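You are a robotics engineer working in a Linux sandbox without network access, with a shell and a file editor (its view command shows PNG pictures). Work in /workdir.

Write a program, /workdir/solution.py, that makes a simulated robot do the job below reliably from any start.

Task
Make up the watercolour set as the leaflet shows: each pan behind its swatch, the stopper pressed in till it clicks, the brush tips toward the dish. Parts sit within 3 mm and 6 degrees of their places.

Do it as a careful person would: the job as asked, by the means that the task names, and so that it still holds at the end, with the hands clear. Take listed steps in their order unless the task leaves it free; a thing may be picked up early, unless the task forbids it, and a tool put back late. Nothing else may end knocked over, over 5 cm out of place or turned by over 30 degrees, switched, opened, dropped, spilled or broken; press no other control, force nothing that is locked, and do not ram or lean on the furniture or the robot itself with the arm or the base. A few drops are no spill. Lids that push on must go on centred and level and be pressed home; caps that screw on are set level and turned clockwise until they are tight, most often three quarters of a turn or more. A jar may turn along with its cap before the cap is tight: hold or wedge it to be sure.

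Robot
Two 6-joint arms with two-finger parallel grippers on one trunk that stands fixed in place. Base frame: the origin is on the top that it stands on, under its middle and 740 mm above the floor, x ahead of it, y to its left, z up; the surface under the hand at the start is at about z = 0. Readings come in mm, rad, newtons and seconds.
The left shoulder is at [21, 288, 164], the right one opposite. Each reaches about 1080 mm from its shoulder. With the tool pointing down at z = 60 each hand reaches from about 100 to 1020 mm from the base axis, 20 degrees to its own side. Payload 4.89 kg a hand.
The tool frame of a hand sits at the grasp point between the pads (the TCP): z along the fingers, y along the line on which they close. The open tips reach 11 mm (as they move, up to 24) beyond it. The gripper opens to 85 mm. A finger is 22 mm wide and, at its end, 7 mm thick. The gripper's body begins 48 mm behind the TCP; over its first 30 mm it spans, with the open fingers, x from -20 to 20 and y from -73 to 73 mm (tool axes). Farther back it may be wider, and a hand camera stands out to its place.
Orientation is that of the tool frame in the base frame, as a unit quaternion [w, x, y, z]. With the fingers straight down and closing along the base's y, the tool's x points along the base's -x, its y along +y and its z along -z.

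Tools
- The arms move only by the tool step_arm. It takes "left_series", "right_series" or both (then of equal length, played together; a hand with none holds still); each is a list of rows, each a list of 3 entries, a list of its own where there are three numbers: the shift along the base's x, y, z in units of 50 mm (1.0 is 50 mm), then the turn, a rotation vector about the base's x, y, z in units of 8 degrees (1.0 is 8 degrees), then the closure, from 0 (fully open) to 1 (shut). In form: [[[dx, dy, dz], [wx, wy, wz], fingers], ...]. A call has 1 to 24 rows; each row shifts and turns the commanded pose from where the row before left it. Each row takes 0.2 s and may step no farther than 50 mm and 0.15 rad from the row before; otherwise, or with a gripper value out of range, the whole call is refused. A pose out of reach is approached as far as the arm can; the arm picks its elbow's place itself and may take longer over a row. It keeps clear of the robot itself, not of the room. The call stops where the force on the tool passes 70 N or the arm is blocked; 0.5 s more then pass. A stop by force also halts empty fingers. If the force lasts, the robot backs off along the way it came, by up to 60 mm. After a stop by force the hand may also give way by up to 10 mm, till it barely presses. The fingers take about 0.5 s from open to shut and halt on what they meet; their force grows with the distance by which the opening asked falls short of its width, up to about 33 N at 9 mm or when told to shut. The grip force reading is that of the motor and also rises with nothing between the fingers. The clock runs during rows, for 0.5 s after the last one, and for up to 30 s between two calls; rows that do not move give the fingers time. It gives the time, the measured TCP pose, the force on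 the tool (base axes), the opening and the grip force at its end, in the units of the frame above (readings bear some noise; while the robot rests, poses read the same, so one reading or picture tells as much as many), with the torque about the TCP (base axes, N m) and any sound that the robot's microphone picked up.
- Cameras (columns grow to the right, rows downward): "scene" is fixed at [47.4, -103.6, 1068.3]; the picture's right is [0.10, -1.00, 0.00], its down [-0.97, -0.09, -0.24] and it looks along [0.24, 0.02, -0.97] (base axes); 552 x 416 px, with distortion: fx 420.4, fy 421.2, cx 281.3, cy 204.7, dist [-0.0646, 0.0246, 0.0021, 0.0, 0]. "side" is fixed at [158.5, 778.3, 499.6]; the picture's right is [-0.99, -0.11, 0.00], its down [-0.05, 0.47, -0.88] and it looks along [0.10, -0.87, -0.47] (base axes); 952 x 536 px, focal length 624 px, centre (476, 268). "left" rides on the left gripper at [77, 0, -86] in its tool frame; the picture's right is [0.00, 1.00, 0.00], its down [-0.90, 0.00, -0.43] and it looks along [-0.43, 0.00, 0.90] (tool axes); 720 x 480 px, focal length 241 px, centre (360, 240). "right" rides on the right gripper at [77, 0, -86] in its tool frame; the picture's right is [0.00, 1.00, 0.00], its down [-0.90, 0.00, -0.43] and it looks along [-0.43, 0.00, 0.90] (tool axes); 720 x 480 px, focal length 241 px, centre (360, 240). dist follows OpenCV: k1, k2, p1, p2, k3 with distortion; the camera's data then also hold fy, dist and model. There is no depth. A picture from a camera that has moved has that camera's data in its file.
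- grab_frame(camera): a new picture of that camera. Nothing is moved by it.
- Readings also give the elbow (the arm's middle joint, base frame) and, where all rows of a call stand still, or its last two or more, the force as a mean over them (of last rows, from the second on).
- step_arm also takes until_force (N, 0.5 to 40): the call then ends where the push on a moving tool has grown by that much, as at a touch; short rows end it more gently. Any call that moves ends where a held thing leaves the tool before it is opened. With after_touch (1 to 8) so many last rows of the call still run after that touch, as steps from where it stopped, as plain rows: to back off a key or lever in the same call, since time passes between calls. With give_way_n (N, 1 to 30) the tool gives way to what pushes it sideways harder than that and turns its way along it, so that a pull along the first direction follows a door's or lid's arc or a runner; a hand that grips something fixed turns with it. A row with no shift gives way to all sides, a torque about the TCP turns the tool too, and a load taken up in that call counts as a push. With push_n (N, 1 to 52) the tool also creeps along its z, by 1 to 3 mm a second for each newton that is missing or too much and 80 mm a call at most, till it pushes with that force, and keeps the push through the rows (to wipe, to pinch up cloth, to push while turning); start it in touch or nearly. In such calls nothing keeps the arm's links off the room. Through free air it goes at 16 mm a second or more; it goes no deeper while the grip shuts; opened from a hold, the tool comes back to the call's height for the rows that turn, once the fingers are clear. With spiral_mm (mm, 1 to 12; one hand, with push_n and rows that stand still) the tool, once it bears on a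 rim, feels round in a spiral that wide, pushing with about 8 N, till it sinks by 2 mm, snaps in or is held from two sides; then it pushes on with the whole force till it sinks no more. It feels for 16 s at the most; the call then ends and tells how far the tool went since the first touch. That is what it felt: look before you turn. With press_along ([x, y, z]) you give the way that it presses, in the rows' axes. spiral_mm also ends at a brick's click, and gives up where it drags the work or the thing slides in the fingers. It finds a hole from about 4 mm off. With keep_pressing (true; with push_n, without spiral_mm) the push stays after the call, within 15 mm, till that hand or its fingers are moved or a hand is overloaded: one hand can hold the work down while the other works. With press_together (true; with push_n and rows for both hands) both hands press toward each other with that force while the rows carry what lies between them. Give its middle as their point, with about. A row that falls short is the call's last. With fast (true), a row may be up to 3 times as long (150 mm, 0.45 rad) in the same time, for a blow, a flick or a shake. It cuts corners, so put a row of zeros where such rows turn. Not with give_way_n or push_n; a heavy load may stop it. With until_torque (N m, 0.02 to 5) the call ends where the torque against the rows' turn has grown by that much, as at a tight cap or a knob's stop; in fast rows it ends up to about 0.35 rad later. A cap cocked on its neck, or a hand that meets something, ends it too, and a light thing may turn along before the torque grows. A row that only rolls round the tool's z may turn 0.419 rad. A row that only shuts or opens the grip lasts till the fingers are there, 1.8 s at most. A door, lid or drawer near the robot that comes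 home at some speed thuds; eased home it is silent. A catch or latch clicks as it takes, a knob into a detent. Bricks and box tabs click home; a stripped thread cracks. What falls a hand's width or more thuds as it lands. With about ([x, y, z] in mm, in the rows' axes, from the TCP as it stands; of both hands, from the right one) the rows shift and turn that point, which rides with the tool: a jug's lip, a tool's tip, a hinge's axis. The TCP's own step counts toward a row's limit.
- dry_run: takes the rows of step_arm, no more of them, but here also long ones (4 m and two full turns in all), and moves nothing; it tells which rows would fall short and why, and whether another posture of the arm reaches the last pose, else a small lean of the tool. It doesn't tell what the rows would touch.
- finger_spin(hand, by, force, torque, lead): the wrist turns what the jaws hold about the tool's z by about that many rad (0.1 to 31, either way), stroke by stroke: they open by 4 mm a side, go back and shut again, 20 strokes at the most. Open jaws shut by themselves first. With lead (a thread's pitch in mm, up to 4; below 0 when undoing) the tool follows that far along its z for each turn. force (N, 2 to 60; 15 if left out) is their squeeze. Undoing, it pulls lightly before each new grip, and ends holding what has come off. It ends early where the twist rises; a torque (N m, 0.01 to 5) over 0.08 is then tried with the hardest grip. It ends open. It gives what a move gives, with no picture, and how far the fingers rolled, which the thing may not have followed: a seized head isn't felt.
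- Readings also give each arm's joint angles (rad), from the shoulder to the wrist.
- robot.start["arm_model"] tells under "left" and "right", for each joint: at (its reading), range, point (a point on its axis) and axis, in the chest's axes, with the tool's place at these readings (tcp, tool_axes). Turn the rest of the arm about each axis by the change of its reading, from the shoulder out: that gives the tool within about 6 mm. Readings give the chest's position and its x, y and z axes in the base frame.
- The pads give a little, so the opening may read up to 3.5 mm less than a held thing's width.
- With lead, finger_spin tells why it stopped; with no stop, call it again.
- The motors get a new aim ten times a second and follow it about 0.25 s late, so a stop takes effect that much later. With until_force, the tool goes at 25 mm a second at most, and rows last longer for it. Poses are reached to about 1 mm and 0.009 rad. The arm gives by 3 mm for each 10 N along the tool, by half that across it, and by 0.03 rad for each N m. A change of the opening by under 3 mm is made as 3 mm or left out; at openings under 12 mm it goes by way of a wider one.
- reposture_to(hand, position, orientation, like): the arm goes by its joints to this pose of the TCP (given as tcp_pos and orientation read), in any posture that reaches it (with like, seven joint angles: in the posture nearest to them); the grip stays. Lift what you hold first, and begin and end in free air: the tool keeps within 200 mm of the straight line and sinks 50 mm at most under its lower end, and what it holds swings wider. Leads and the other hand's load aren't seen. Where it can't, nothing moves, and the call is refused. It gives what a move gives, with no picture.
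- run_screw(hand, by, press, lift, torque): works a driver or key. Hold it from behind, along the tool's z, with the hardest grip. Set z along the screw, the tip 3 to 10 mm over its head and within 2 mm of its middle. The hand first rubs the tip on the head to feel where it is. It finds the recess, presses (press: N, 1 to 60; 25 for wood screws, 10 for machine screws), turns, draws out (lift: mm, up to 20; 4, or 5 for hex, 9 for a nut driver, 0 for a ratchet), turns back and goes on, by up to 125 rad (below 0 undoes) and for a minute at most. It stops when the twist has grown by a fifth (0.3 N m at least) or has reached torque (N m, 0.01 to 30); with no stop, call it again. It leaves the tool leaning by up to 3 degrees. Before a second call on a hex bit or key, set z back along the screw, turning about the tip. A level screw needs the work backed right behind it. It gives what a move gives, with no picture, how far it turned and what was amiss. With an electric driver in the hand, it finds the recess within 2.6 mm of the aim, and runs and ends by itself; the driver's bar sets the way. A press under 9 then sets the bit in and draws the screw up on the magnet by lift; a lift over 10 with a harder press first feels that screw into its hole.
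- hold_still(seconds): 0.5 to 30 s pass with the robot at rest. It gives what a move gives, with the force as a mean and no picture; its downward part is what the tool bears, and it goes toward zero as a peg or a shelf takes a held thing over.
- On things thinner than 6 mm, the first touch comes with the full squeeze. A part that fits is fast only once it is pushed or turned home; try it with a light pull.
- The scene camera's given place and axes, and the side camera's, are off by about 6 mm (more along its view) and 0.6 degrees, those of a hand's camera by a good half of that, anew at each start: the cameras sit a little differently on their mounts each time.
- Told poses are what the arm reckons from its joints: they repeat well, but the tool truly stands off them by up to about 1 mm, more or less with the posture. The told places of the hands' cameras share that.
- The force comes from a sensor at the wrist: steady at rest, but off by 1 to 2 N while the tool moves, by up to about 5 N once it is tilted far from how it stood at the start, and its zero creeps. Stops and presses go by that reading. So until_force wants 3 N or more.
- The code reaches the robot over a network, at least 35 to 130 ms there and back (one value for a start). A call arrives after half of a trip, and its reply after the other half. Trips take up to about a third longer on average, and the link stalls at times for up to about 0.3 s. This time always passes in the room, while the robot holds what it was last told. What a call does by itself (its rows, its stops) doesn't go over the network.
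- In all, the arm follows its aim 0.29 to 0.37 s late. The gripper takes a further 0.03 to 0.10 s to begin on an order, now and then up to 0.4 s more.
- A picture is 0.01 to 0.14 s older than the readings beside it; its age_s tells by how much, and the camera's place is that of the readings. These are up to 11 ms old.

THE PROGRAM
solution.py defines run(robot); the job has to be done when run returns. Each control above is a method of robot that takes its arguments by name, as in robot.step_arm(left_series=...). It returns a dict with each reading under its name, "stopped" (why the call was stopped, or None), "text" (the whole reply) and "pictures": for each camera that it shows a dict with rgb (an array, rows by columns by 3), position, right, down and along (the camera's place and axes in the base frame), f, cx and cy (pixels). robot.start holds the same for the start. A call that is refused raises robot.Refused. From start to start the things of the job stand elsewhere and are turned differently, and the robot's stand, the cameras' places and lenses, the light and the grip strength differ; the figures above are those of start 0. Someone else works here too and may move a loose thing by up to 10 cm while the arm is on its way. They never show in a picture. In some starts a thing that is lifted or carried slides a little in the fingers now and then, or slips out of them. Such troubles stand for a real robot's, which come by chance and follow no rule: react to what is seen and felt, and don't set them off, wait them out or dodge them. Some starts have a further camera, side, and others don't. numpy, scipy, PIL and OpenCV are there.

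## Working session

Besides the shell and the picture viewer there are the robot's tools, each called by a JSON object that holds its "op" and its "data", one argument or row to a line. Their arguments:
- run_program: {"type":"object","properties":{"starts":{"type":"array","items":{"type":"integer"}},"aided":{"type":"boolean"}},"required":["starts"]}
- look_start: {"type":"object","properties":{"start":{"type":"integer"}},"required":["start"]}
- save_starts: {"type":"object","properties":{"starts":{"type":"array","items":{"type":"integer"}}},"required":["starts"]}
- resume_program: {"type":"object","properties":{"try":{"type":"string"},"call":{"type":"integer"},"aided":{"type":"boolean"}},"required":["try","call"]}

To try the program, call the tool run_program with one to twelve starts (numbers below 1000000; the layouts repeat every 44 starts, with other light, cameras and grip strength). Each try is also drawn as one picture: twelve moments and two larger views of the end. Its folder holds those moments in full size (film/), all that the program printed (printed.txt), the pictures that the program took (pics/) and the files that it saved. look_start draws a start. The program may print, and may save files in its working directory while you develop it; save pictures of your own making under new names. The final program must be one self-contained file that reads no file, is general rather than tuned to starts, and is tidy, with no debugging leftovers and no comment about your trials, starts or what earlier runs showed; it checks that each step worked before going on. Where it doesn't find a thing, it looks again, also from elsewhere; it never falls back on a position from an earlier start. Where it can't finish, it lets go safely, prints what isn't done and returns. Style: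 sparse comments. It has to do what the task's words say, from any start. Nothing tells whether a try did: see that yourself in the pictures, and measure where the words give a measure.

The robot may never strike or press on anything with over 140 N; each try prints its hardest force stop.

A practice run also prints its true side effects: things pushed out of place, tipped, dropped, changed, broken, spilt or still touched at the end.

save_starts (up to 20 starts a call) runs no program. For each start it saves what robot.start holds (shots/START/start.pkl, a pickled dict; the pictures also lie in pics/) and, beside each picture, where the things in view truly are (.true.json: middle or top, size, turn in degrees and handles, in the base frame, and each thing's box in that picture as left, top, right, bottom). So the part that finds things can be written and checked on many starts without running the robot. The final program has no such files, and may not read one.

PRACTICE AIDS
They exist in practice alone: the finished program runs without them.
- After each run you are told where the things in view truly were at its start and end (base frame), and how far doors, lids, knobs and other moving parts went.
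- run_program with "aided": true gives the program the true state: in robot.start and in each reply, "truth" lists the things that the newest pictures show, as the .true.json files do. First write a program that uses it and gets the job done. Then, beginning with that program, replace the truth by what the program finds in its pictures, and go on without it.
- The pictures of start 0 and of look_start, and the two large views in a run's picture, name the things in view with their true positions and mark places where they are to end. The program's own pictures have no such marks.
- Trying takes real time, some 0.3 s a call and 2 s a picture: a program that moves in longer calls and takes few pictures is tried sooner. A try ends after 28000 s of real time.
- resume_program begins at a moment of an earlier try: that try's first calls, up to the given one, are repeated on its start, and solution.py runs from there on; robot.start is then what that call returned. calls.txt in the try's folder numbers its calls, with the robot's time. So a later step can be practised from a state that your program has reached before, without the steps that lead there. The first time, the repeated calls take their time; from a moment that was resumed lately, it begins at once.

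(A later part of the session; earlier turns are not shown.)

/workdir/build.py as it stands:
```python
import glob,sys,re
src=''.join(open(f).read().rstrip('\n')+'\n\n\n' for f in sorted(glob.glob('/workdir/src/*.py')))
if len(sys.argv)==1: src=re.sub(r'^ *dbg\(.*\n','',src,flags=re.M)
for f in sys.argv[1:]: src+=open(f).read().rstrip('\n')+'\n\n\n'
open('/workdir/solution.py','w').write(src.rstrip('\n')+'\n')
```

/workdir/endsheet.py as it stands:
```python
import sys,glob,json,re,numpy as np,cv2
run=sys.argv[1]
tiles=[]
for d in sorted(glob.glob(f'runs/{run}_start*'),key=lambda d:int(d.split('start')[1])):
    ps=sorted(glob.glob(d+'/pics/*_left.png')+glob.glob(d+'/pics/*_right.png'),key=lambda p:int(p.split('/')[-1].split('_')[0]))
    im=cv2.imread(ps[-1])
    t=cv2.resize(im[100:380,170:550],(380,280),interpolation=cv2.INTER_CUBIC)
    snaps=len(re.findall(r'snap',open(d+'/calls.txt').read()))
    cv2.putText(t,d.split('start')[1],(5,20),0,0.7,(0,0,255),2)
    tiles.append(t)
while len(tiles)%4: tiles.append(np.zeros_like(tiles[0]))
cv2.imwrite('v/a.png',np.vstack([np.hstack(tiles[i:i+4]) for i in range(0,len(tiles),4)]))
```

{"op": "run_program", "data": {
  "starts": [20054,20055,20056,20057,20058,20059,20060,20061,20062,20063,59,9020]
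}}

```text
start 20054: the program ran to its end; ended at 644 s after 521 calls; force stops 0; side effects: none; picture: runs/039_start20054/film.png
truly, at the start (base frame, mm): yellow paint pan middle [335.0, 176.0, 8.0], turned -99.0 degrees; orange paint pan middle [193.0, 189.0, 8.0], turned 10.0 degrees; red paint pan middle [463.0, 276.0, 8.0], turned -71.0 degrees; pink paint pan middle [264.0, 232.0, 8.0], turned -76.0 degrees; purple paint pan middle [490.0, 164.0, 8.0], turned -92.0 degrees; blue paint pan middle [278.0, 332.0, 8.0], turned 94.0 degrees; teal paint pan middle [400.0, 275.0, 8.0], turned -88.0 degrees; green paint pan middle [429.0, 204.0, 8.0], turned -109.0 degrees; beige paint pan middle [247.0, 280.0, 8.0], turned -112.0 degrees; brown paint pan middle [490.0, 232.0, 8.0], turned -84.0 degrees; grey paint pan middle [194.0, 126.0, 8.0], turned -120.0 degrees; black paint pan middle [336.0, 274.0, 8.0], turned -94.0 degrees; mixing dish middle [331.0, -237.0, 9.0], turned -80.0 degrees; water pot middle [152.0, 1.0, 21.0], turned 19.0 degrees; brush rest middle [489.0, -124.0, 12.0], turned 151.0 degrees; small cane brush middle [443.0, -252.0, 24.0], turned -90.0 degrees
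truly, at the end (base frame, mm): yellow paint pan middle [419.0, 108.0, 20.0], turned -90.0 degrees; orange paint pan middle [420.0, 80.0, 20.0], turned 90.0 degrees; red paint pan middle [419.0, 54.0, 20.0], turned 90.0 degrees; pink paint pan middle [419.0, 27.0, 20.0], turned -91.0 degrees; purple paint pan middle [419.0, -1.0, 20.0], turned -90.0 degrees; blue paint pan middle [420.0, -27.0, 20.0], turned 90.0 degrees; teal paint pan middle [368.0, 108.0, 20.0], turned 90.0 degrees; green paint pan middle [368.0, 80.0, 20.0], turned -90.0 degrees; beige paint pan middle [367.0, 54.0, 20.0], turned -89.0 degrees; brown paint pan middle [367.0, 27.0, 20.0], turned -90.0 degrees; grey paint pan middle [367.0, 0.0, 20.0], turned -90.0 degrees; black paint pan middle [367.0, -27.0, 20.0], turned 90.0 degrees; mixing dish middle [315.0, -88.0, 21.0], turned 157.0 degrees; water pot middle [403.0, -88.0, 33.0], turned 76.0 degrees; brush rest middle [303.0, 88.0, 24.0], turned -90.0 degrees; small cane brush middle [318.0, 34.0, 36.0], turned -90.0 degrees
                                                                                                                                                                                                                                                                                                                                                                                                                                                                                                                                                                                                                                                                                                                                                                                                                                                                                                                                                                                                                                                                                                                                                                                                                                                                                                                                                                               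                                                                                                                                                                                                                                                                                                                                                                                                                                                                                                                                                                                                                                                                                                                                                                                                                                                                                                                                                                                                                                                                                                                                                                                                                
end

start 20055: the program ran to its end; ended at 742 s after 570 calls; force stops 0; side effects: none; picture: runs/039_start20055/film.png
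truly, at the start (base frame, mm): yellow paint pan middle [289.0, 218.0, 8.0], turned -87.0 degrees; orange paint pan middle [133.0, 182.0, 8.0], turned -67.0 degrees; red paint pan middle [382.0, 346.0, 8.0], turned -94.0 degrees; pink paint pan middle [184.0, 416.0, 8.0], turned -87.0 degrees; purple paint pan middle [380.0, 218.0, 8.0], turned -89.0 degrees; blue paint pan middle [275.0, 431.0, 8.0], turned -115.0 degrees; teal paint pan middle [248.0, 292.0, 8.0], turned -77.0 degrees; green paint pan middle [358.0, 278.0, 8.0], turned -77.0 degrees; beige paint pan middle [308.0, 352.0, 8.0], turned -116.0 degrees; brown paint pan middle [354.0, 436.0, 8.0], turned -73.0 degrees; grey paint pan middle [193.0, 230.0, 8.0], turned -71.0 degrees; black paint pan middle [301.0, 278.0, 8.0], turned -115.0 degrees; mixing dish middle [292.0, -173.0, 9.0], turned -174.0 degrees; water pot middle [208.0, -163.0, 21.0], turned 50.0 degrees; brush rest middle [120.0, 19.0, 12.0], turned 70.0 degrees; small cane brush middle [393.0, -202.0, 24.0], turned -90.0 degrees
truly, at the end (base frame, mm): yellow paint pan middle [370.0, 158.0, 20.0], turned 91.0 degrees; orange paint pan middle [370.0, 131.0, 20.0], turned 90.0 degrees; red paint pan middle [370.0, 104.0, 20.0], turned -90.0 degrees; pink paint pan middle [370.0, 77.0, 20.0], turned -90.0 degrees; purple paint pan middle [369.0, 50.0, 20.0], turned -90.0 degrees; blue paint pan middle [369.0, 23.0, 20.0], turned -89.0 degrees; teal paint pan middle [318.0, 158.0, 20.0], turned 90.0 degrees; green paint pan middle [318.0, 131.0, 20.0], turned 90.0 degrees; beige paint pan middle [317.0, 104.0, 20.0], turned -90.0 degrees; brown paint pan middle [317.0, 77.0, 20.0], turned -90.0 degrees; grey paint pan middle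 [318.0, 50.0, 20.0], turned -89.0 degrees; black paint pan middle [318.0, 23.0, 20.0], turned 90.0 degrees; mixing dish middle [266.0, -37.0, 22.0], turned 126.0 degrees; water pot middle [354.0, -38.0, 33.0], turned 46.0 degrees; brush rest middle [253.0, 76.0, 24.0], turned 90.0 degrees; small cane brush middle [269.0, 86.0, 36.0], turned -90.0 degrees
                                                                                                                                                                                                                                                                                                                                                                                                                                                                                                                                                                                                                                                                                                                                                                                                                                                                                                                                                                                                                                                                                                                                                                                                                                                                                                                                                                                                                                                                                                                                                                                                                                                                                                                                                                                                                                                                                                                                                                                                                                                                                                                          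                                                                                                                                                                                                                                                                                                                                                                                                                                                                     
end

start 20056: the program ran to its end; ended at 650 s after 513 calls; force stops 0; side effects: none; picture: runs/039_start20056/film.png
truly, at the start (base frame, mm): yellow paint pan middle [308.0, 222.0, 8.0], turned -97.0 degrees; orange paint pan middle [232.0, 274.0, 8.0], turned -82.0 degrees; red paint pan middle [456.0, 347.0, 8.0], turned -70.0 degrees; pink paint pan middle [176.0, 309.0, 8.0], turned -73.0 degrees; purple paint pan middle [358.0, 208.0, 8.0], turned -86.0 degrees; blue paint pan middle [257.0, 421.0, 8.0], turned -2.0 degrees; teal paint pan middle [382.0, 324.0, 8.0], turned -101.0 degrees; green paint pan middle [375.0, 283.0, 8.0], turned -97.0 degrees; beige paint pan middle [271.0, 334.0, 8.0], turned -80.0 degrees; brown paint pan middle [324.0, 373.0, 8.0], turned 166.0 degrees; grey paint pan middle [128.0, 209.0, 8.0], turned -114.0 degrees; black paint pan middle [233.0, 225.0, 8.0], turned -72.0 degrees; mixing dish middle [224.0, -253.0, 9.0], turned -95.0 degrees; water pot middle [208.0, -334.0, 21.0], turned -60.0 degrees; brush rest middle [388.0, -368.0, 12.0], turned 93.0 degrees; small cane brush middle [393.0, -202.0, 24.0], turned -90.0 degrees
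truly, at the end (base frame, mm): yellow paint pan middle [369.0, 158.0, 20.0], turned -90.0 degrees; orange paint pan middle [369.0, 131.0, 20.0], turned 90.0 degrees; red paint pan middle [369.0, 104.0, 20.0], turned 90.0 degrees; pink paint pan middle [369.0, 77.0, 20.0], turned -90.0 degrees; purple paint pan middle [369.0, 50.0, 20.0], turned -90.0 degrees; blue paint pan middle [369.0, 23.0, 20.0], turned 90.0 degrees; teal paint pan middle [317.0, 158.0, 20.0], turned -90.0 degrees; green paint pan middle [317.0, 131.0, 20.0], turned -90.0 degrees; beige paint pan middle [317.0, 104.0, 20.0], turned -90.0 degrees; brown paint pan middle [317.0, 77.0, 20.0], turned 90.0 degrees; grey paint pan middle [317.0, 50.0, 20.0], turned -90.0 degrees; black paint pan middle [317.0, 23.0, 20.0], turned -90.0 degrees; mixing dish middle [265.0, -38.0, 21.0], turned -95.0 degrees; water pot middle [353.0, -37.0, 33.0], turned -2.0 degrees; brush rest middle [252.0, 138.0, 24.0], turned -90.0 degrees; small cane brush middle [267.0, 85.0, 36.0], turned -89.0 degrees
                                                                                                                                                                                                                                                                                                                                                                                                                                                                                                                                                                                                                                                                                                                                                                                                                                                                                                                                                                                                                                                                                                                                                                                                                                                                                                                                                                          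                                                                                                                                                                                                                                                                                                                                                                                                                                                                                                                                                                                                                                                                                                                                                                                                                                                                                                                                                                                                                                                                                                                                                                                                                     
end

start 20057: the program ran to its end; ended at 611 s after 500 calls; force stops 0; side effects: none; picture: runs/039_start20057/film.png
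truly, at the start (base frame, mm): yellow paint pan middle [336.0, 166.0, 8.0], turned -101.0 degrees; orange paint pan middle [186.0, 102.0, 8.0], turned -103.0 degrees; red paint pan middle [412.0, 294.0, 8.0], turned 95.0 degrees; pink paint pan middle [479.0, 260.0, 8.0], turned -112.0 degrees; purple paint pan middle [434.0, 179.0, 8.0], turned -102.0 degrees; blue paint pan middle [232.0, 378.0, 8.0], turned -160.0 degrees; teal paint pan middle [361.0, 314.0, 8.0], turned -111.0 degrees; green paint pan middle [422.0, 248.0, 8.0], turned -98.0 degrees; beige paint pan middle [213.0, 185.0, 8.0], turned -72.0 degrees; brown paint pan middle [469.0, 372.0, 8.0], turned -96.0 degrees; grey paint pan middle [271.0, 231.0, 8.0], turned 12.0 degrees; black paint pan middle [352.0, 267.0, 8.0], turned -64.0 degrees; mixing dish middle [269.0, -268.0, 9.0], turned 67.0 degrees; water pot middle [442.0, -377.0, 21.0], turned 29.0 degrees; brush rest middle [568.0, -239.0, 12.0], turned 83.0 degrees; small cane brush middle [443.0, -252.0, 24.0], turned -90.0 degrees
truly, at the end (base frame, mm): yellow paint pan middle [419.0, 108.0, 20.0], turned -90.0 degrees; orange paint pan middle [419.0, 81.0, 20.0], turned -90.0 degrees; red paint pan middle [419.0, 54.0, 20.0], turned -90.0 degrees; pink paint pan middle [419.0, 27.0, 20.0], turned -90.0 degrees; purple paint pan middle [419.0, 0.0, 20.0], turned -90.0 degrees; blue paint pan middle [419.0, -27.0, 20.0], turned -89.0 degrees; teal paint pan middle [367.0, 108.0, 20.0], turned -90.0 degrees; green paint pan middle [367.0, 81.0, 20.0], turned -90.0 degrees; beige paint pan middle [367.0, 54.0, 20.0], turned 91.0 degrees; brown paint pan middle [368.0, 26.0, 20.0], turned -90.0 degrees; grey paint pan middle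 [367.0, 0.0, 20.0], turned -90.0 degrees; black paint pan middle [367.0, -27.0, 20.0], turned -90.0 degrees; mixing dish middle [315.0, -88.0, 21.0], turned -50.0 degrees; water pot middle [404.0, -88.0, 33.0], turned 28.0 degrees; brush rest middle [302.0, 88.0, 24.0], turned -90.0 degrees; small cane brush middle [318.0, 35.0, 36.0], turned -90.0 degrees
                                                                                                                                                                                                                                                                                                                                                                                                                                                                                                                                                                                                                                                                                                                                                                                                                                                                                                                                                                                                                                                                                                                                                                                                                                                                                                                                                                                                                                                                                                                                                                                                                                                                                                                                                                                                                                                                                                                                                                                                                                                                                                                        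                                                                                                                                                                                                                                                                                                                                                                                                                                                                       
end

start 20058: the program ran to its end; ended at 632 s after 506 calls; force stops 0; side effects: none; picture: runs/039_start20058/film.png
truly, at the start (base frame, mm): yellow paint pan middle [304.0, 209.0, 8.0], turned -96.0 degrees; red paint pan middle [447.0, 239.0, 8.0], turned 122.0 degrees; pink paint pan middle [264.0, 449.0, 8.0], turned -31.0 degrees; purple paint pan middle [358.0, 227.0, 8.0], turned 46.0 degrees; blue paint pan middle [239.0, 270.0, 8.0], turned -99.0 degrees; teal paint pan middle [255.0, 376.0, 8.0], turned -87.0 degrees; green paint pan middle [353.0, 331.0, 8.0], turned -97.0 degrees; brown paint pan middle [272.0, 319.0, 8.0], turned -91.0 degrees; black paint pan middle [307.0, 248.0, 8.0], turned -87.0 degrees; mixing dish middle [90.0, -191.0, 9.0], turned 17.0 degrees; water pot middle [446.0, 121.0, 21.0], turned 123.0 degrees; brush rest middle [111.0, 65.0, 12.0], turned -122.0 degrees; small cane brush middle [393.0, -202.0, 24.0], turned -90.0 degrees; brush rest middle [246.0, -361.0, 12.0], turned -144.0 degrees; small cane brush middle [437.0, -202.0, 24.0], turned -90.0 degrees; pot stopper middle [189.0, -202.0, 10.0], turned -101.0 degrees
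truly, at the end (base frame, mm): yellow paint pan middle [369.0, 159.0, 20.0], turned -89.0 degrees; orange paint pan middle [369.0, 132.0, 20.0], turned -90.0 degrees; red paint pan middle [369.0, 105.0, 20.0], turned -90.0 degrees; pink paint pan middle [369.0, 78.0, 20.0], turned -89.0 degrees; purple paint pan middle [369.0, 50.0, 20.0], turned -89.0 degrees; blue paint pan middle [370.0, 23.0, 20.0], turned -90.0 degrees; teal paint pan middle [317.0, 159.0, 20.0], turned -90.0 degrees; green paint pan middle [317.0, 131.0, 20.0], turned -90.0 degrees; beige paint pan middle [317.0, 105.0, 20.0], turned -90.0 degrees; brown paint pan middle [317.0, 77.0, 20.0], turned -90.0 degrees; grey paint pan middle [317.0, 50.0, 20.0], turned -90.0 degrees; black paint pan middle [317.0, 23.0, 20.0], turned -90.0 degrees; mixing dish middle [265.0, -37.0, 21.0], turned -13.0 degrees; water pot middle [353.0, -37.0, 33.0], turned 96.0 degrees; brush rest middle [252.0, 76.0, 24.0], turned -90.0 degrees; small cane brush middle [268.0, 86.0, 36.0], turned -90.0 degrees
                                                                                                                                                                                                                                                                                                                                                                                                                                                                                                                                                                                                                                                                                                                                                                                                                                                                                                                                                                                                                                                                                                                                                                                                                                                                                                                                                                       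                                                                                                                                                                                                                                                                                                                                                                                                                                                                                                                                                                                                                                                                                                                                                                                                                                                                                                                                                                                                                                                                                                                                                                                                                        
end

start 20059: the program ran to its end; ended at 614 s after 508 calls; force stops 0; side effects: none; picture: runs/039_start20059/film.png
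truly, at the start (base frame, mm): yellow paint pan middle [246.0, 186.0, 8.0], turned -94.0 degrees; orange paint pan middle [371.0, 164.0, 8.0], turned -104.0 degrees; red paint pan middle [496.0, 237.0, 8.0], turned -80.0 degrees; pink paint pan middle [239.0, 356.0, 8.0], turned -92.0 degrees; purple paint pan middle [487.0, 163.0, 8.0], turned -70.0 degrees; blue paint pan middle [345.0, 347.0, 8.0], turned -48.0 degrees; teal paint pan middle [337.0, 283.0, 8.0], turned -88.0 degrees; green paint pan middle [503.0, 119.0, 8.0], turned -72.0 degrees; beige paint pan middle [171.0, 153.0, 8.0], turned -126.0 degrees; brown paint pan middle [556.0, 300.0, 8.0], turned 60.0 degrees; grey paint pan middle [164.0, 78.0, 8.0], turned -9.0 degrees; black paint pan middle [229.0, 121.0, 8.0], turned -89.0 degrees; mixing dish middle [339.0, -219.0, 9.0], turned -111.0 degrees; water pot middle [209.0, -175.0, 21.0], turned 167.0 degrees; brush rest middle [496.0, -75.0, 12.0], turned -57.0 degrees; small cane brush middle [443.0, -252.0, 24.0], turned -90.0 degrees
truly, at the end (base frame, mm): yellow paint pan middle [419.0, 107.0, 20.0], turned 90.0 degrees; orange paint pan middle [419.0, 80.0, 20.0], turned 90.0 degrees; red paint pan middle [419.0, 54.0, 20.0], turned 90.0 degrees; pink paint pan middle [419.0, 27.0, 20.0], turned -90.0 degrees; purple paint pan middle [419.0, 0.0, 20.0], turned -90.0 degrees; blue paint pan middle [419.0, -27.0, 20.0], turned -91.0 degrees; teal paint pan middle [367.0, 107.0, 20.0], turned 90.0 degrees; green paint pan middle [367.0, 80.0, 20.0], turned 90.0 degrees; beige paint pan middle [367.0, 53.0, 20.0], turned 90.0 degrees; brown paint pan middle [367.0, 26.0, 20.0], turned 90.0 degrees; grey paint pan middle [367.0,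 0.0, 20.0], turned -90.0 degrees; black paint pan middle [367.0, -27.0, 20.0], turned -90.0 degrees; mixing dish middle [315.0, -88.0, 21.0], turned 130.0 degrees; water pot middle [404.0, -88.0, 33.0], turned -164.0 degrees; brush rest middle [302.0, 88.0, 24.0], turned 90.0 degrees; small cane brush middle [318.0, 35.0, 36.0], turned -90.0 degrees
                                                                                                                                                                                                                                                                                                                                                                                                                                                                                                                                                                                                                                                                                                                                                                                                                                                                                                                                                                                                                                                                                                                                                                                                                                                                                                                                                                                                                                                                                                                                                                                                                                                                                                                                                                                                                                                                                                                                                                                                                                                                                                                               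                                                                                                                                                                                                                                                                                                                                                                                                                                                                
end

start 20060: the program ran to its end; ended at 646 s after 498 calls; force stops 0; side effects: none; picture: runs/039_start20060/film.png
truly, at the start (base frame, mm): yellow paint pan middle [353.0, 194.0, 8.0], turned -91.0 degrees; orange paint pan middle [232.0, 232.0, 8.0], turned -62.0 degrees; red paint pan middle [407.0, 290.0, 8.0], turned -97.0 degrees; pink paint pan middle [398.0, 381.0, 8.0], turned -103.0 degrees; purple paint pan middle [409.0, 180.0, 8.0], turned -99.0 degrees; blue paint pan middle [182.0, 238.0, 8.0], turned -81.0 degrees; teal paint pan middle [357.0, 293.0, 8.0], turned -76.0 degrees; green paint pan middle [403.0, 242.0, 8.0], turned -28.0 degrees; beige paint pan middle [178.0, 286.0, 8.0], turned -93.0 degrees; brown paint pan middle [461.0, 344.0, 8.0], turned -94.0 degrees; grey paint pan middle [214.0, 91.0, 8.0], turned 102.0 degrees; black paint pan middle [302.0, 208.0, 8.0], turned -87.0 degrees; mixing dish middle [172.0, -235.0, 9.0], turned -121.0 degrees; water pot middle [363.0, -244.0, 21.0], turned 133.0 degrees; brush rest middle [176.0, -94.0, 12.0], turned -120.0 degrees; small cane brush middle [443.0, -252.0, 24.0], turned -90.0 degrees
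truly, at the end (base frame, mm): yellow paint pan middle [419.0, 108.0, 20.0], turned -90.0 degrees; orange paint pan middle [419.0, 81.0, 20.0], turned 90.0 degrees; red paint pan middle [419.0, 54.0, 20.0], turned -89.0 degrees; pink paint pan middle [419.0, 27.0, 20.0], turned -90.0 degrees; purple paint pan middle [419.0, -1.0, 20.0], turned -90.0 degrees; blue paint pan middle [419.0, -27.0, 20.0], turned -90.0 degrees; teal paint pan middle [367.0, 108.0, 20.0], turned 90.0 degrees; green paint pan middle [367.0, 80.0, 20.0], turned 90.0 degrees; beige paint pan middle [367.0, 54.0, 20.0], turned -90.0 degrees; brown paint pan middle [367.0, 26.0, 20.0], turned -90.0 degrees; grey paint pan middle [367.0, 0.0, 20.0], turned 89.0 degrees; black paint pan middle [367.0, -27.0, 20.0], turned -90.0 degrees; mixing dish middle [315.0, -88.0, 21.0], turned 88.0 degrees; water pot middle [403.0, -87.0, 33.0], turned 75.0 degrees; brush rest middle [302.0, 88.0, 24.0], turned -90.0 degrees; small cane brush middle [317.0, 34.0, 36.0], turned -90.0 degrees
                                                                                                                                                                                                                                                                                                                                                                                                                                                                                                                                                                                                                                                                                                                                                                                                                                                                                                                                                                                                                                                                                                                                                                                                                                                                                                                                                                               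                                                                                                                                                                                                                                                                                                                                                                                                                                                                                                                                                                                                                                                                                                                                                                                                                                                                                                                                                                                                                                                                                                                                                                                                                
end

start 20061: the program ran to its end; ended at 693 s after 542 calls; force stops 0; side effects: none; picture: runs/039_start20061/film.png
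truly, at the start (base frame, mm): yellow paint pan middle [171.0, 126.0, 8.0], turned -69.0 degrees; orange paint pan middle [165.0, 238.0, 8.0], turned -115.0 degrees; red paint pan middle [354.0, 339.0, 8.0], turned -91.0 degrees; pink paint pan middle [281.0, 432.0, 8.0], turned -83.0 degrees; purple paint pan middle [383.0, 209.0, 8.0], turned -72.0 degrees; blue paint pan middle [221.0, 275.0, 8.0], turned 95.0 degrees; teal paint pan middle [181.0, 194.0, 8.0], turned -82.0 degrees; green paint pan middle [299.0, 228.0, 8.0], turned -79.0 degrees; beige paint pan middle [291.0, 324.0, 8.0], turned -80.0 degrees; brown paint pan middle [332.0, 384.0, 8.0], turned -97.0 degrees; grey paint pan middle [245.0, 219.0, 8.0], turned -102.0 degrees; black paint pan middle [320.0, 274.0, 8.0], turned -92.0 degrees; mixing dish middle [300.0, -188.0, 9.0], turned 10.0 degrees; water pot middle [164.0, 46.0, 21.0], turned 96.0 degrees; brush rest middle [164.0, -204.0, 12.0], turned -179.0 degrees; small cane brush middle [393.0, -202.0, 24.0], turned -90.0 degrees
truly, at the end (base frame, mm): yellow paint pan middle [369.0, 158.0, 20.0], turned 91.0 degrees; orange paint pan middle [369.0, 131.0, 20.0], turned -90.0 degrees; red paint pan middle [369.0, 103.0, 20.0], turned -90.0 degrees; pink paint pan middle [369.0, 77.0, 20.0], turned -89.0 degrees; purple paint pan middle [369.0, 49.0, 20.0], turned -90.0 degrees; blue paint pan middle [369.0, 23.0, 20.0], turned 89.0 degrees; teal paint pan middle [317.0, 158.0, 20.0], turned 90.0 degrees; green paint pan middle [317.0, 131.0, 20.0], turned 89.0 degrees; beige paint pan middle [317.0, 103.0, 20.0], turned -90.0 degrees; brown paint pan middle [317.0, 76.0, 20.0], turned -90.0 degrees; grey paint pan middle [317.0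, 49.0, 20.0], turned -90.0 degrees; black paint pan middle [317.0, 22.0, 20.0], turned -90.0 degrees; mixing dish middle [265.0, -39.0, 21.0], turned -47.0 degrees; water pot middle [353.0, -38.0, 33.0], turned 64.0 degrees; brush rest middle [252.0, 138.0, 24.0], turned 90.0 degrees; small cane brush middle [268.0, 84.0, 36.0], turned -90.0 degrees
                                                                                                                                                                                                                                                                                                                                                                                                                                                                                                                                                                                                                                                                                                                                                                                                                                                                                                                                                                                                                                                                                                                                                                                                                                                                                                                                                                                                                                                                                                                                                                                                                                                                                                                                                                                                                                                                                                                                                                                                                                                                                                                               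                                                                                                                                                                                                                                                                                                                                                                                                                                                                
end

start 20062: the program ran to its end; ended at 735 s after 546 calls; force stops 0; side effects: none; picture: runs/039_start20062/film.png
truly, at the start (base frame, mm): yellow paint pan middle [346.0, 178.0, 8.0], turned -89.0 degrees; orange paint pan middle [177.0, 149.0, 8.0], turned -90.0 degrees; red paint pan middle [514.0, 249.0, 8.0], turned -106.0 degrees; pink paint pan middle [347.0, 353.0, 8.0], turned 53.0 degrees; purple paint pan middle [487.0, 130.0, 8.0], turned -112.0 degrees; blue paint pan middle [180.0, 209.0, 8.0], turned -78.0 degrees; teal paint pan middle [463.0, 178.0, 8.0], turned -115.0 degrees; green paint pan middle [450.0, 228.0, 8.0], turned -125.0 degrees; beige paint pan middle [372.0, 275.0, 8.0], turned -59.0 degrees; brown paint pan middle [408.0, 374.0, 8.0], turned 103.0 degrees; grey paint pan middle [245.0, 169.0, 8.0], turned -87.0 degrees; black paint pan middle [248.0, 254.0, 8.0], turned -121.0 degrees; mixing dish middle [254.0, -318.0, 9.0], turned -81.0 degrees; water pot middle [500.0, -68.0, 21.0], turned -8.0 degrees; brush rest middle [149.0, -18.0, 12.0], turned 145.0 degrees; small cane brush middle [443.0, -252.0, 24.0], turned -90.0 degrees
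truly, at the end (base frame, mm): yellow paint pan middle [419.0, 108.0, 20.0], turned -90.0 degrees; orange paint pan middle [420.0, 81.0, 20.0], turned 90.0 degrees; red paint pan middle [420.0, 54.0, 20.0], turned -90.0 degrees; pink paint pan middle [420.0, 27.0, 20.0], turned 90.0 degrees; purple paint pan middle [420.0, 0.0, 20.0], turned 91.0 degrees; blue paint pan middle [419.0, -27.0, 20.0], turned -89.0 degrees; teal paint pan middle [368.0, 108.0, 20.0], turned -90.0 degrees; green paint pan middle [368.0, 81.0, 20.0], turned -90.0 degrees; beige paint pan middle [368.0, 54.0, 20.0], turned 91.0 degrees; brown paint pan middle [368.0, 27.0, 20.0], turned 90.0 degrees; grey paint pan middle [367.0, 0.0, 20.0], turned -90.0 degrees; black paint pan middle [367.0, -27.0, 20.0], turned 90.0 degrees; mixing dish middle [315.0, -88.0, 21.0], turned 132.0 degrees; water pot middle [404.0, -88.0, 33.0], turned -72.0 degrees; brush rest middle [303.0, 88.0, 24.0], turned -90.0 degrees; small cane brush middle [318.0, 35.0, 36.0], turned -90.0 degrees
                                                                                                                                                                                                                                                                                                                                                                                                                                                                                                                                                                                                                                                                                                                                                                                                                                                                                                                                                                                                                                                                                                                                                                                                                                                                                                                                                                                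                                                                                                                                                                                                                                                                                                                                                                                                                                                                                                                                                                                                                                                                                                                                                                                                                                                                                                                                                                                                                                                                                                                                                                                                               
end

start 20063: the program ran to its end; ended at 612 s after 519 calls; force stops 0; side effects: none; picture: runs/039_start20063/film.png
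truly, at the start (base frame, mm): yellow paint pan middle [230.0, 113.0, 8.0], turned -93.0 degrees; orange paint pan middle [359.0, 190.0, 8.0], turned -96.0 degrees; red paint pan middle [507.0, 264.0, 8.0], turned -98.0 degrees; pink paint pan middle [257.0, 231.0, 8.0], turned -87.0 degrees; purple paint pan middle [489.0, 97.0, 8.0], turned -66.0 degrees; blue paint pan middle [158.0, 247.0, 8.0], turned 49.0 degrees; teal paint pan middle [433.0, 296.0, 8.0], turned -91.0 degrees; green paint pan middle [377.0, 278.0, 8.0], turned -179.0 degrees; beige paint pan middle [298.0, 303.0, 8.0], turned -112.0 degrees; brown paint pan middle [475.0, 198.0, 8.0], turned -65.0 degrees; grey paint pan middle [177.0, 106.0, 8.0], turned -110.0 degrees; black paint pan middle [307.0, 240.0, 8.0], turned -123.0 degrees; mixing dish middle [201.0, -212.0, 9.0], turned -109.0 degrees; water pot middle [79.0, -167.0, 21.0], turned -63.0 degrees; brush rest middle [585.0, -277.0, 12.0], turned -79.0 degrees; small cane brush middle [443.0, -252.0, 24.0], turned -90.0 degrees
truly, at the end (base frame, mm): yellow paint pan middle [420.0, 108.0, 20.0], turned -90.0 degrees; orange paint pan middle [419.0, 81.0, 20.0], turned 90.0 degrees; red paint pan middle [419.0, 54.0, 20.0], turned -90.0 degrees; pink paint pan middle [419.0, 27.0, 20.0], turned -90.0 degrees; purple paint pan middle [419.0, 0.0, 20.0], turned -90.0 degrees; blue paint pan middle [419.0, -27.0, 20.0], turned -90.0 degrees; teal paint pan middle [368.0, 108.0, 20.0], turned -90.0 degrees; green paint pan middle [368.0, 81.0, 20.0], turned -90.0 degrees; beige paint pan middle [368.0, 54.0, 20.0], turned -90.0 degrees; brown paint pan middle [368.0, 27.0, 20.0], turned -90.0 degrees; grey paint pan middle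 [367.0, 1.0, 20.0], turned -90.0 degrees; black paint pan middle [368.0, -27.0, 20.0], turned 90.0 degrees; mixing dish middle [315.0, -88.0, 21.0], turned 104.0 degrees; water pot middle [404.0, -87.0, 33.0], turned -37.0 degrees; brush rest middle [303.0, 88.0, 24.0], turned 90.0 degrees; small cane brush middle [318.0, 35.0, 36.0], turned -90.0 degrees
                                                                                                                                                                                                                                                                                                                                                                                                                                                                                                                                                                                                                                                                                                                                                                                                                                                                                                                                                                                                                                                                                                                                                                                                                                                                                                                                                                                                                                                                                                                                                                                                                                                                                                                                                                                                                                                                                                                                                                                                                                                                                                                         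                                                                                                                                                                                                                                                                                                                                                                                                                                                                      
end

start 59: the program ran to its end; ended at 662 s after 522 calls; force stops 0; side effects: none; picture: runs/039_start59/film.png
truly, at the start (base frame, mm): yellow paint pan middle [167.0, 92.0, 8.0], turned -59.0 degrees; orange paint pan middle [178.0, 167.0, 8.0], turned -89.0 degrees; red paint pan middle [371.0, 333.0, 8.0], turned -97.0 degrees; pink paint pan middle [348.0, 432.0, 8.0], turned -103.0 degrees; purple paint pan middle [306.0, 225.0, 8.0], turned -108.0 degrees; blue paint pan middle [207.0, 394.0, 8.0], turned -86.0 degrees; teal paint pan middle [310.0, 345.0, 8.0], turned -7.0 degrees; green paint pan middle [362.0, 241.0, 8.0], turned -146.0 degrees; beige paint pan middle [204.0, 289.0, 8.0], turned -128.0 degrees; brown paint pan middle [414.0, 379.0, 8.0], turned 103.0 degrees; grey paint pan middle [110.0, 135.0, 8.0], turned 82.0 degrees; black paint pan middle [264.0, 286.0, 8.0], turned -89.0 degrees; mixing dish middle [111.0, -159.0, 9.0], turned -119.0 degrees; water pot middle [559.0, -169.0, 21.0], turned -126.0 degrees; brush rest middle [242.0, -174.0, 12.0], turned -144.0 degrees; small cane brush middle [393.0, -202.0, 24.0], turned -90.0 degrees
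truly, at the end (base frame, mm): yellow paint pan middle [369.0, 157.0, 20.0], turned 89.0 degrees; orange paint pan middle [369.0, 130.0, 20.0], turned 90.0 degrees; red paint pan middle [369.0, 103.0, 20.0], turned -90.0 degrees; pink paint pan middle [369.0, 76.0, 20.0], turned -90.0 degrees; purple paint pan middle [369.0, 49.0, 20.0], turned 90.0 degrees; blue paint pan middle [369.0, 22.0, 20.0], turned 90.0 degrees; teal paint pan middle [317.0, 157.0, 20.0], turned 91.0 degrees; green paint pan middle [317.0, 130.0, 20.0], turned -90.0 degrees; beige paint pan middle [317.0, 103.0, 20.0], turned 90.0 degrees; brown paint pan middle [316.0, 76.0, 20.0], turned 90.0 degrees; grey paint pan middle [317.0, 49.0, 20.0], turned 89.0 degrees; black paint pan middle [317.0, 22.0, 20.0], turned -90.0 degrees; mixing dish middle [265.0, -38.0, 21.0], turned -121.0 degrees; water pot middle [353.0, -38.0, 33.0], turned 141.0 degrees; brush rest middle [252.0, 137.0, 24.0], turned 90.0 degrees; small cane brush middle [267.0, 84.0, 36.0], turned -90.0 degrees
                                                                                                                                                                                                                                                                                                                                                                                                                                                                                                                                                                                                                                                                                                                                                                                                                                                                                                                                                                                                                                                                                                                                                                                                                                                                                                                                                                             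                                                                                                                                                                                                                                                                                                                                                                                                                                                                                                                                                                                                                                                                                                                                                                                                                                                                                                                                                                                                                                                                                                                                                                                                                  
end

start 9020: the program ran to its end; ended at 643 s after 536 calls; force stops 0; side effects: none; picture: runs/039_start9020/film.png
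truly, at the start (base frame, mm): yellow paint pan middle [303.0, 108.0, 8.0], turned -90.0 degrees; orange paint pan middle [125.0, 102.0, 8.0], turned -122.0 degrees; red paint pan middle [378.0, 218.0, 8.0], turned -89.0 degrees; pink paint pan middle [309.0, 329.0, 8.0], turned -88.0 degrees; purple paint pan middle [343.0, 125.0, 8.0], turned -180.0 degrees; blue paint pan middle [358.0, 334.0, 8.0], turned -121.0 degrees; teal paint pan middle [243.0, 168.0, 8.0], turned -89.0 degrees; green paint pan middle [371.0, 169.0, 8.0], turned -94.0 degrees; beige paint pan middle [177.0, 176.0, 8.0], turned -57.0 degrees; brown paint pan middle [246.0, 262.0, 8.0], turned -127.0 degrees; grey paint pan middle [110.0, 35.0, 8.0], turned -86.0 degrees; black paint pan middle [226.0, 114.0, 8.0], turned -68.0 degrees; mixing dish middle [237.0, -353.0, 9.0], turned -178.0 degrees; water pot middle [250.0, -462.0, 21.0], turned 8.0 degrees; brush rest middle [260.0, -231.0, 12.0], turned -28.0 degrees; small cane brush middle [393.0, -302.0, 24.0], turned -90.0 degrees
truly, at the end (base frame, mm): yellow paint pan middle [370.0, 60.0, 20.0], turned -90.0 degrees; orange paint pan middle [369.0, 32.0, 20.0], turned 90.0 degrees; red paint pan middle [369.0, 5.0, 20.0], turned 90.0 degrees; pink paint pan middle [370.0, -22.0, 20.0], turned -89.0 degrees; purple paint pan middle [370.0, -49.0, 20.0], turned 90.0 degrees; blue paint pan middle [370.0, -76.0, 20.0], turned 90.0 degrees; teal paint pan middle [318.0, 59.0, 20.0], turned 90.0 degrees; green paint pan middle [318.0, 32.0, 20.0], turned 90.0 degrees; beige paint pan middle [318.0, 5.0, 20.0], turned 90.0 degrees; brown paint pan middle [318.0, -22.0, 20.0], turned -90.0 degrees; grey paint pan middle [318.0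, -49.0, 20.0], turned -90.0 degrees; black paint pan middle [318.0, -76.0, 20.0], turned -90.0 degrees; mixing dish middle [267.0, -136.0, 21.0], turned 154.0 degrees; water pot middle [355.0, -136.0, 33.0], turned 120.0 degrees; brush rest middle [253.0, 39.0, 24.0], turned 90.0 degrees; small cane brush middle [268.0, -14.0, 36.0], turned -90.0 degrees
                                                                                                                                                                                                                                                                                                                                                                                                                                                                                                                                                                                                                                                                                                                                                                                                                                                                                                                                                                                                                                                                                                                                                                                                                                                                                                                                                                                                                                                                                                                                                                                                                                                                                                                                                                                                                                                                                                                                                                                                                                                                                                                          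                                                                                                                                                                                                                                                                                                                                                                                                                                                                     
end
```

```bash
cd /workdir && python build.py && cp solution.py solution_final_c.py && rm -rf src_039 && cp -r src src_039 && N=30 python st.py 039 | grep -v " hand .* slid" | cut -c1-150; grep -h zres runs/039_start*/printed.txt | sed 's/\[[vs][0-9]*\] //g' | awk '{n[$2]++; if($3<2.8)ok[$2]++} END{for(k in n)print "push",k,n[k],"in",ok[k]}'
```

```text
== 039_start59 retries 0/19
    v88 (right,180,0p0) The set is made up.
== 039_start9020 retries 1/19
    v60 pot pre 0.02 [-2.6  1. ]
    v60 (left,270,12p0) pot: the pot is not where it was
    v93 (right,180,0p0) The set is made up.
== 039_start20054 retries 0/19
    v16 (left,0,0p0) orange pan: the fingers missed the orange pan
    v92 seated yellow pan  seated 0.68 [-1.7 -0.1 -0. ] 0.68
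    v92 (right,180,0p0) The set is made up.
== 039_start20055 retries 2/19
    v95 seated pot 0.11 1  seated 0.11 [ 1.5 -1.5  0. ] 0.0
    v96 (left,0,0p0) The set is made up.
== 039_start20056 retries 0/19
    v88 (left,0,0p0) The set is made up.
== 039_start20057 retries 0/19
    v88 (right,180,0p0) The set is made up.
== 039_start20058 retries 0/19
    v88 (right,180,0p0) The set is made up.
== 039_start20059 retries 0/19
    v61 pot held 0.58
    v89 (right,180,0p0) The set is made up.
== 039_start20060 retries 0/19
    v81 back brush held 0.59
    v88 (right,180,0p0) The set is made up.
== 039_start20061 retries 0/19
    v16 (left,180,-12p0) met [ 0.15 -0.23  2.15] [ 0.  -0.5 -0.3]
    v16 (left,180,-12p0) orange pan: the fingers did not get down to the orange pan: left hand out of reach, approached as far as the arm can
    v19 (left,0,12p0) orange pan: the fingers rode up on the orange pan
    v94 (right,180,0p0) The set is made up.
== 039_start20062 retries 1/19
    v102 (right,180,0p0) The set is made up.
== 039_start20063 retries 1/19
    v89 (right,180,0p0) The set is made up.
push 0 235 in 190
push 1 45 in 27
push 2 18 in 11
```

```bash
cd /workdir && grep "plan\|fallen" runs/039_start20062/printed.txt | sed 's/\[[vs][0-9]*\] //g' | cut -c1-70 | tail -11; diff solution_final_b.py solution.py; grep -c dbg solution.py; awk 'length>120' solution.py | wc -l; python -c "import solution"; python endsheet.py 039
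```

```text
plan beige pan ('left', 180, 0) 0 44.0 382.9 True
plan brown pan ('left', 0, 0) 0 44.0 415.1 True
plan grey pan ('left', 180, 0) 0 44.0 441.0 True
plan black pan ('right', 0, 0) 0 44.0 233.7 True
plan pot ('right', 0, 0) 0 53.0 504.1 True
plan dish ('right', 30, -12) 0 61.0 528.1 True
plan stopper ('right', 345, 0) 0 53.0 557.3 True
plan left rest ('right', -90, 0) 0 27.0 596.0 True
plan right rest ('right', -90, 0) 0 27.0 625.0 True
plan back brush ('right', 180, 0) 0 25.0 667.1 True
plan front brush ('right', 180, 0) 0 25.0 695.4 True
1705a1706,1716
>     def ease_in(self, grasp, seat):
>         """Whether a few light pushes get the held part in; one that catches on an edge slides on with each."""
>         arm, entry = grasp.arm, grasp.part.kind.entry
>         floor = arm.aim.p[2] - entry - 4.5
>         for _ in range(3):
>             arm.move(arm.aim.at_height(floor), step=2, until_force=7)
>             self.check_held(grasp)
>             if arm.pose.p[2] - seat.p[2] < entry - 3.2:
>                 return True
>         return False
> 
1724,1726c1735
<             arm.move(arm.aim.shifted(-(kind.entry + 4.5) * UP), step=2, until_force=7)
<             self.check_held(grasp)
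<             if arm.pose.p[2] - seat.p[2] < kind.entry - 3.2:
---
>             if self.ease_in(grasp, seat):
0
0
```

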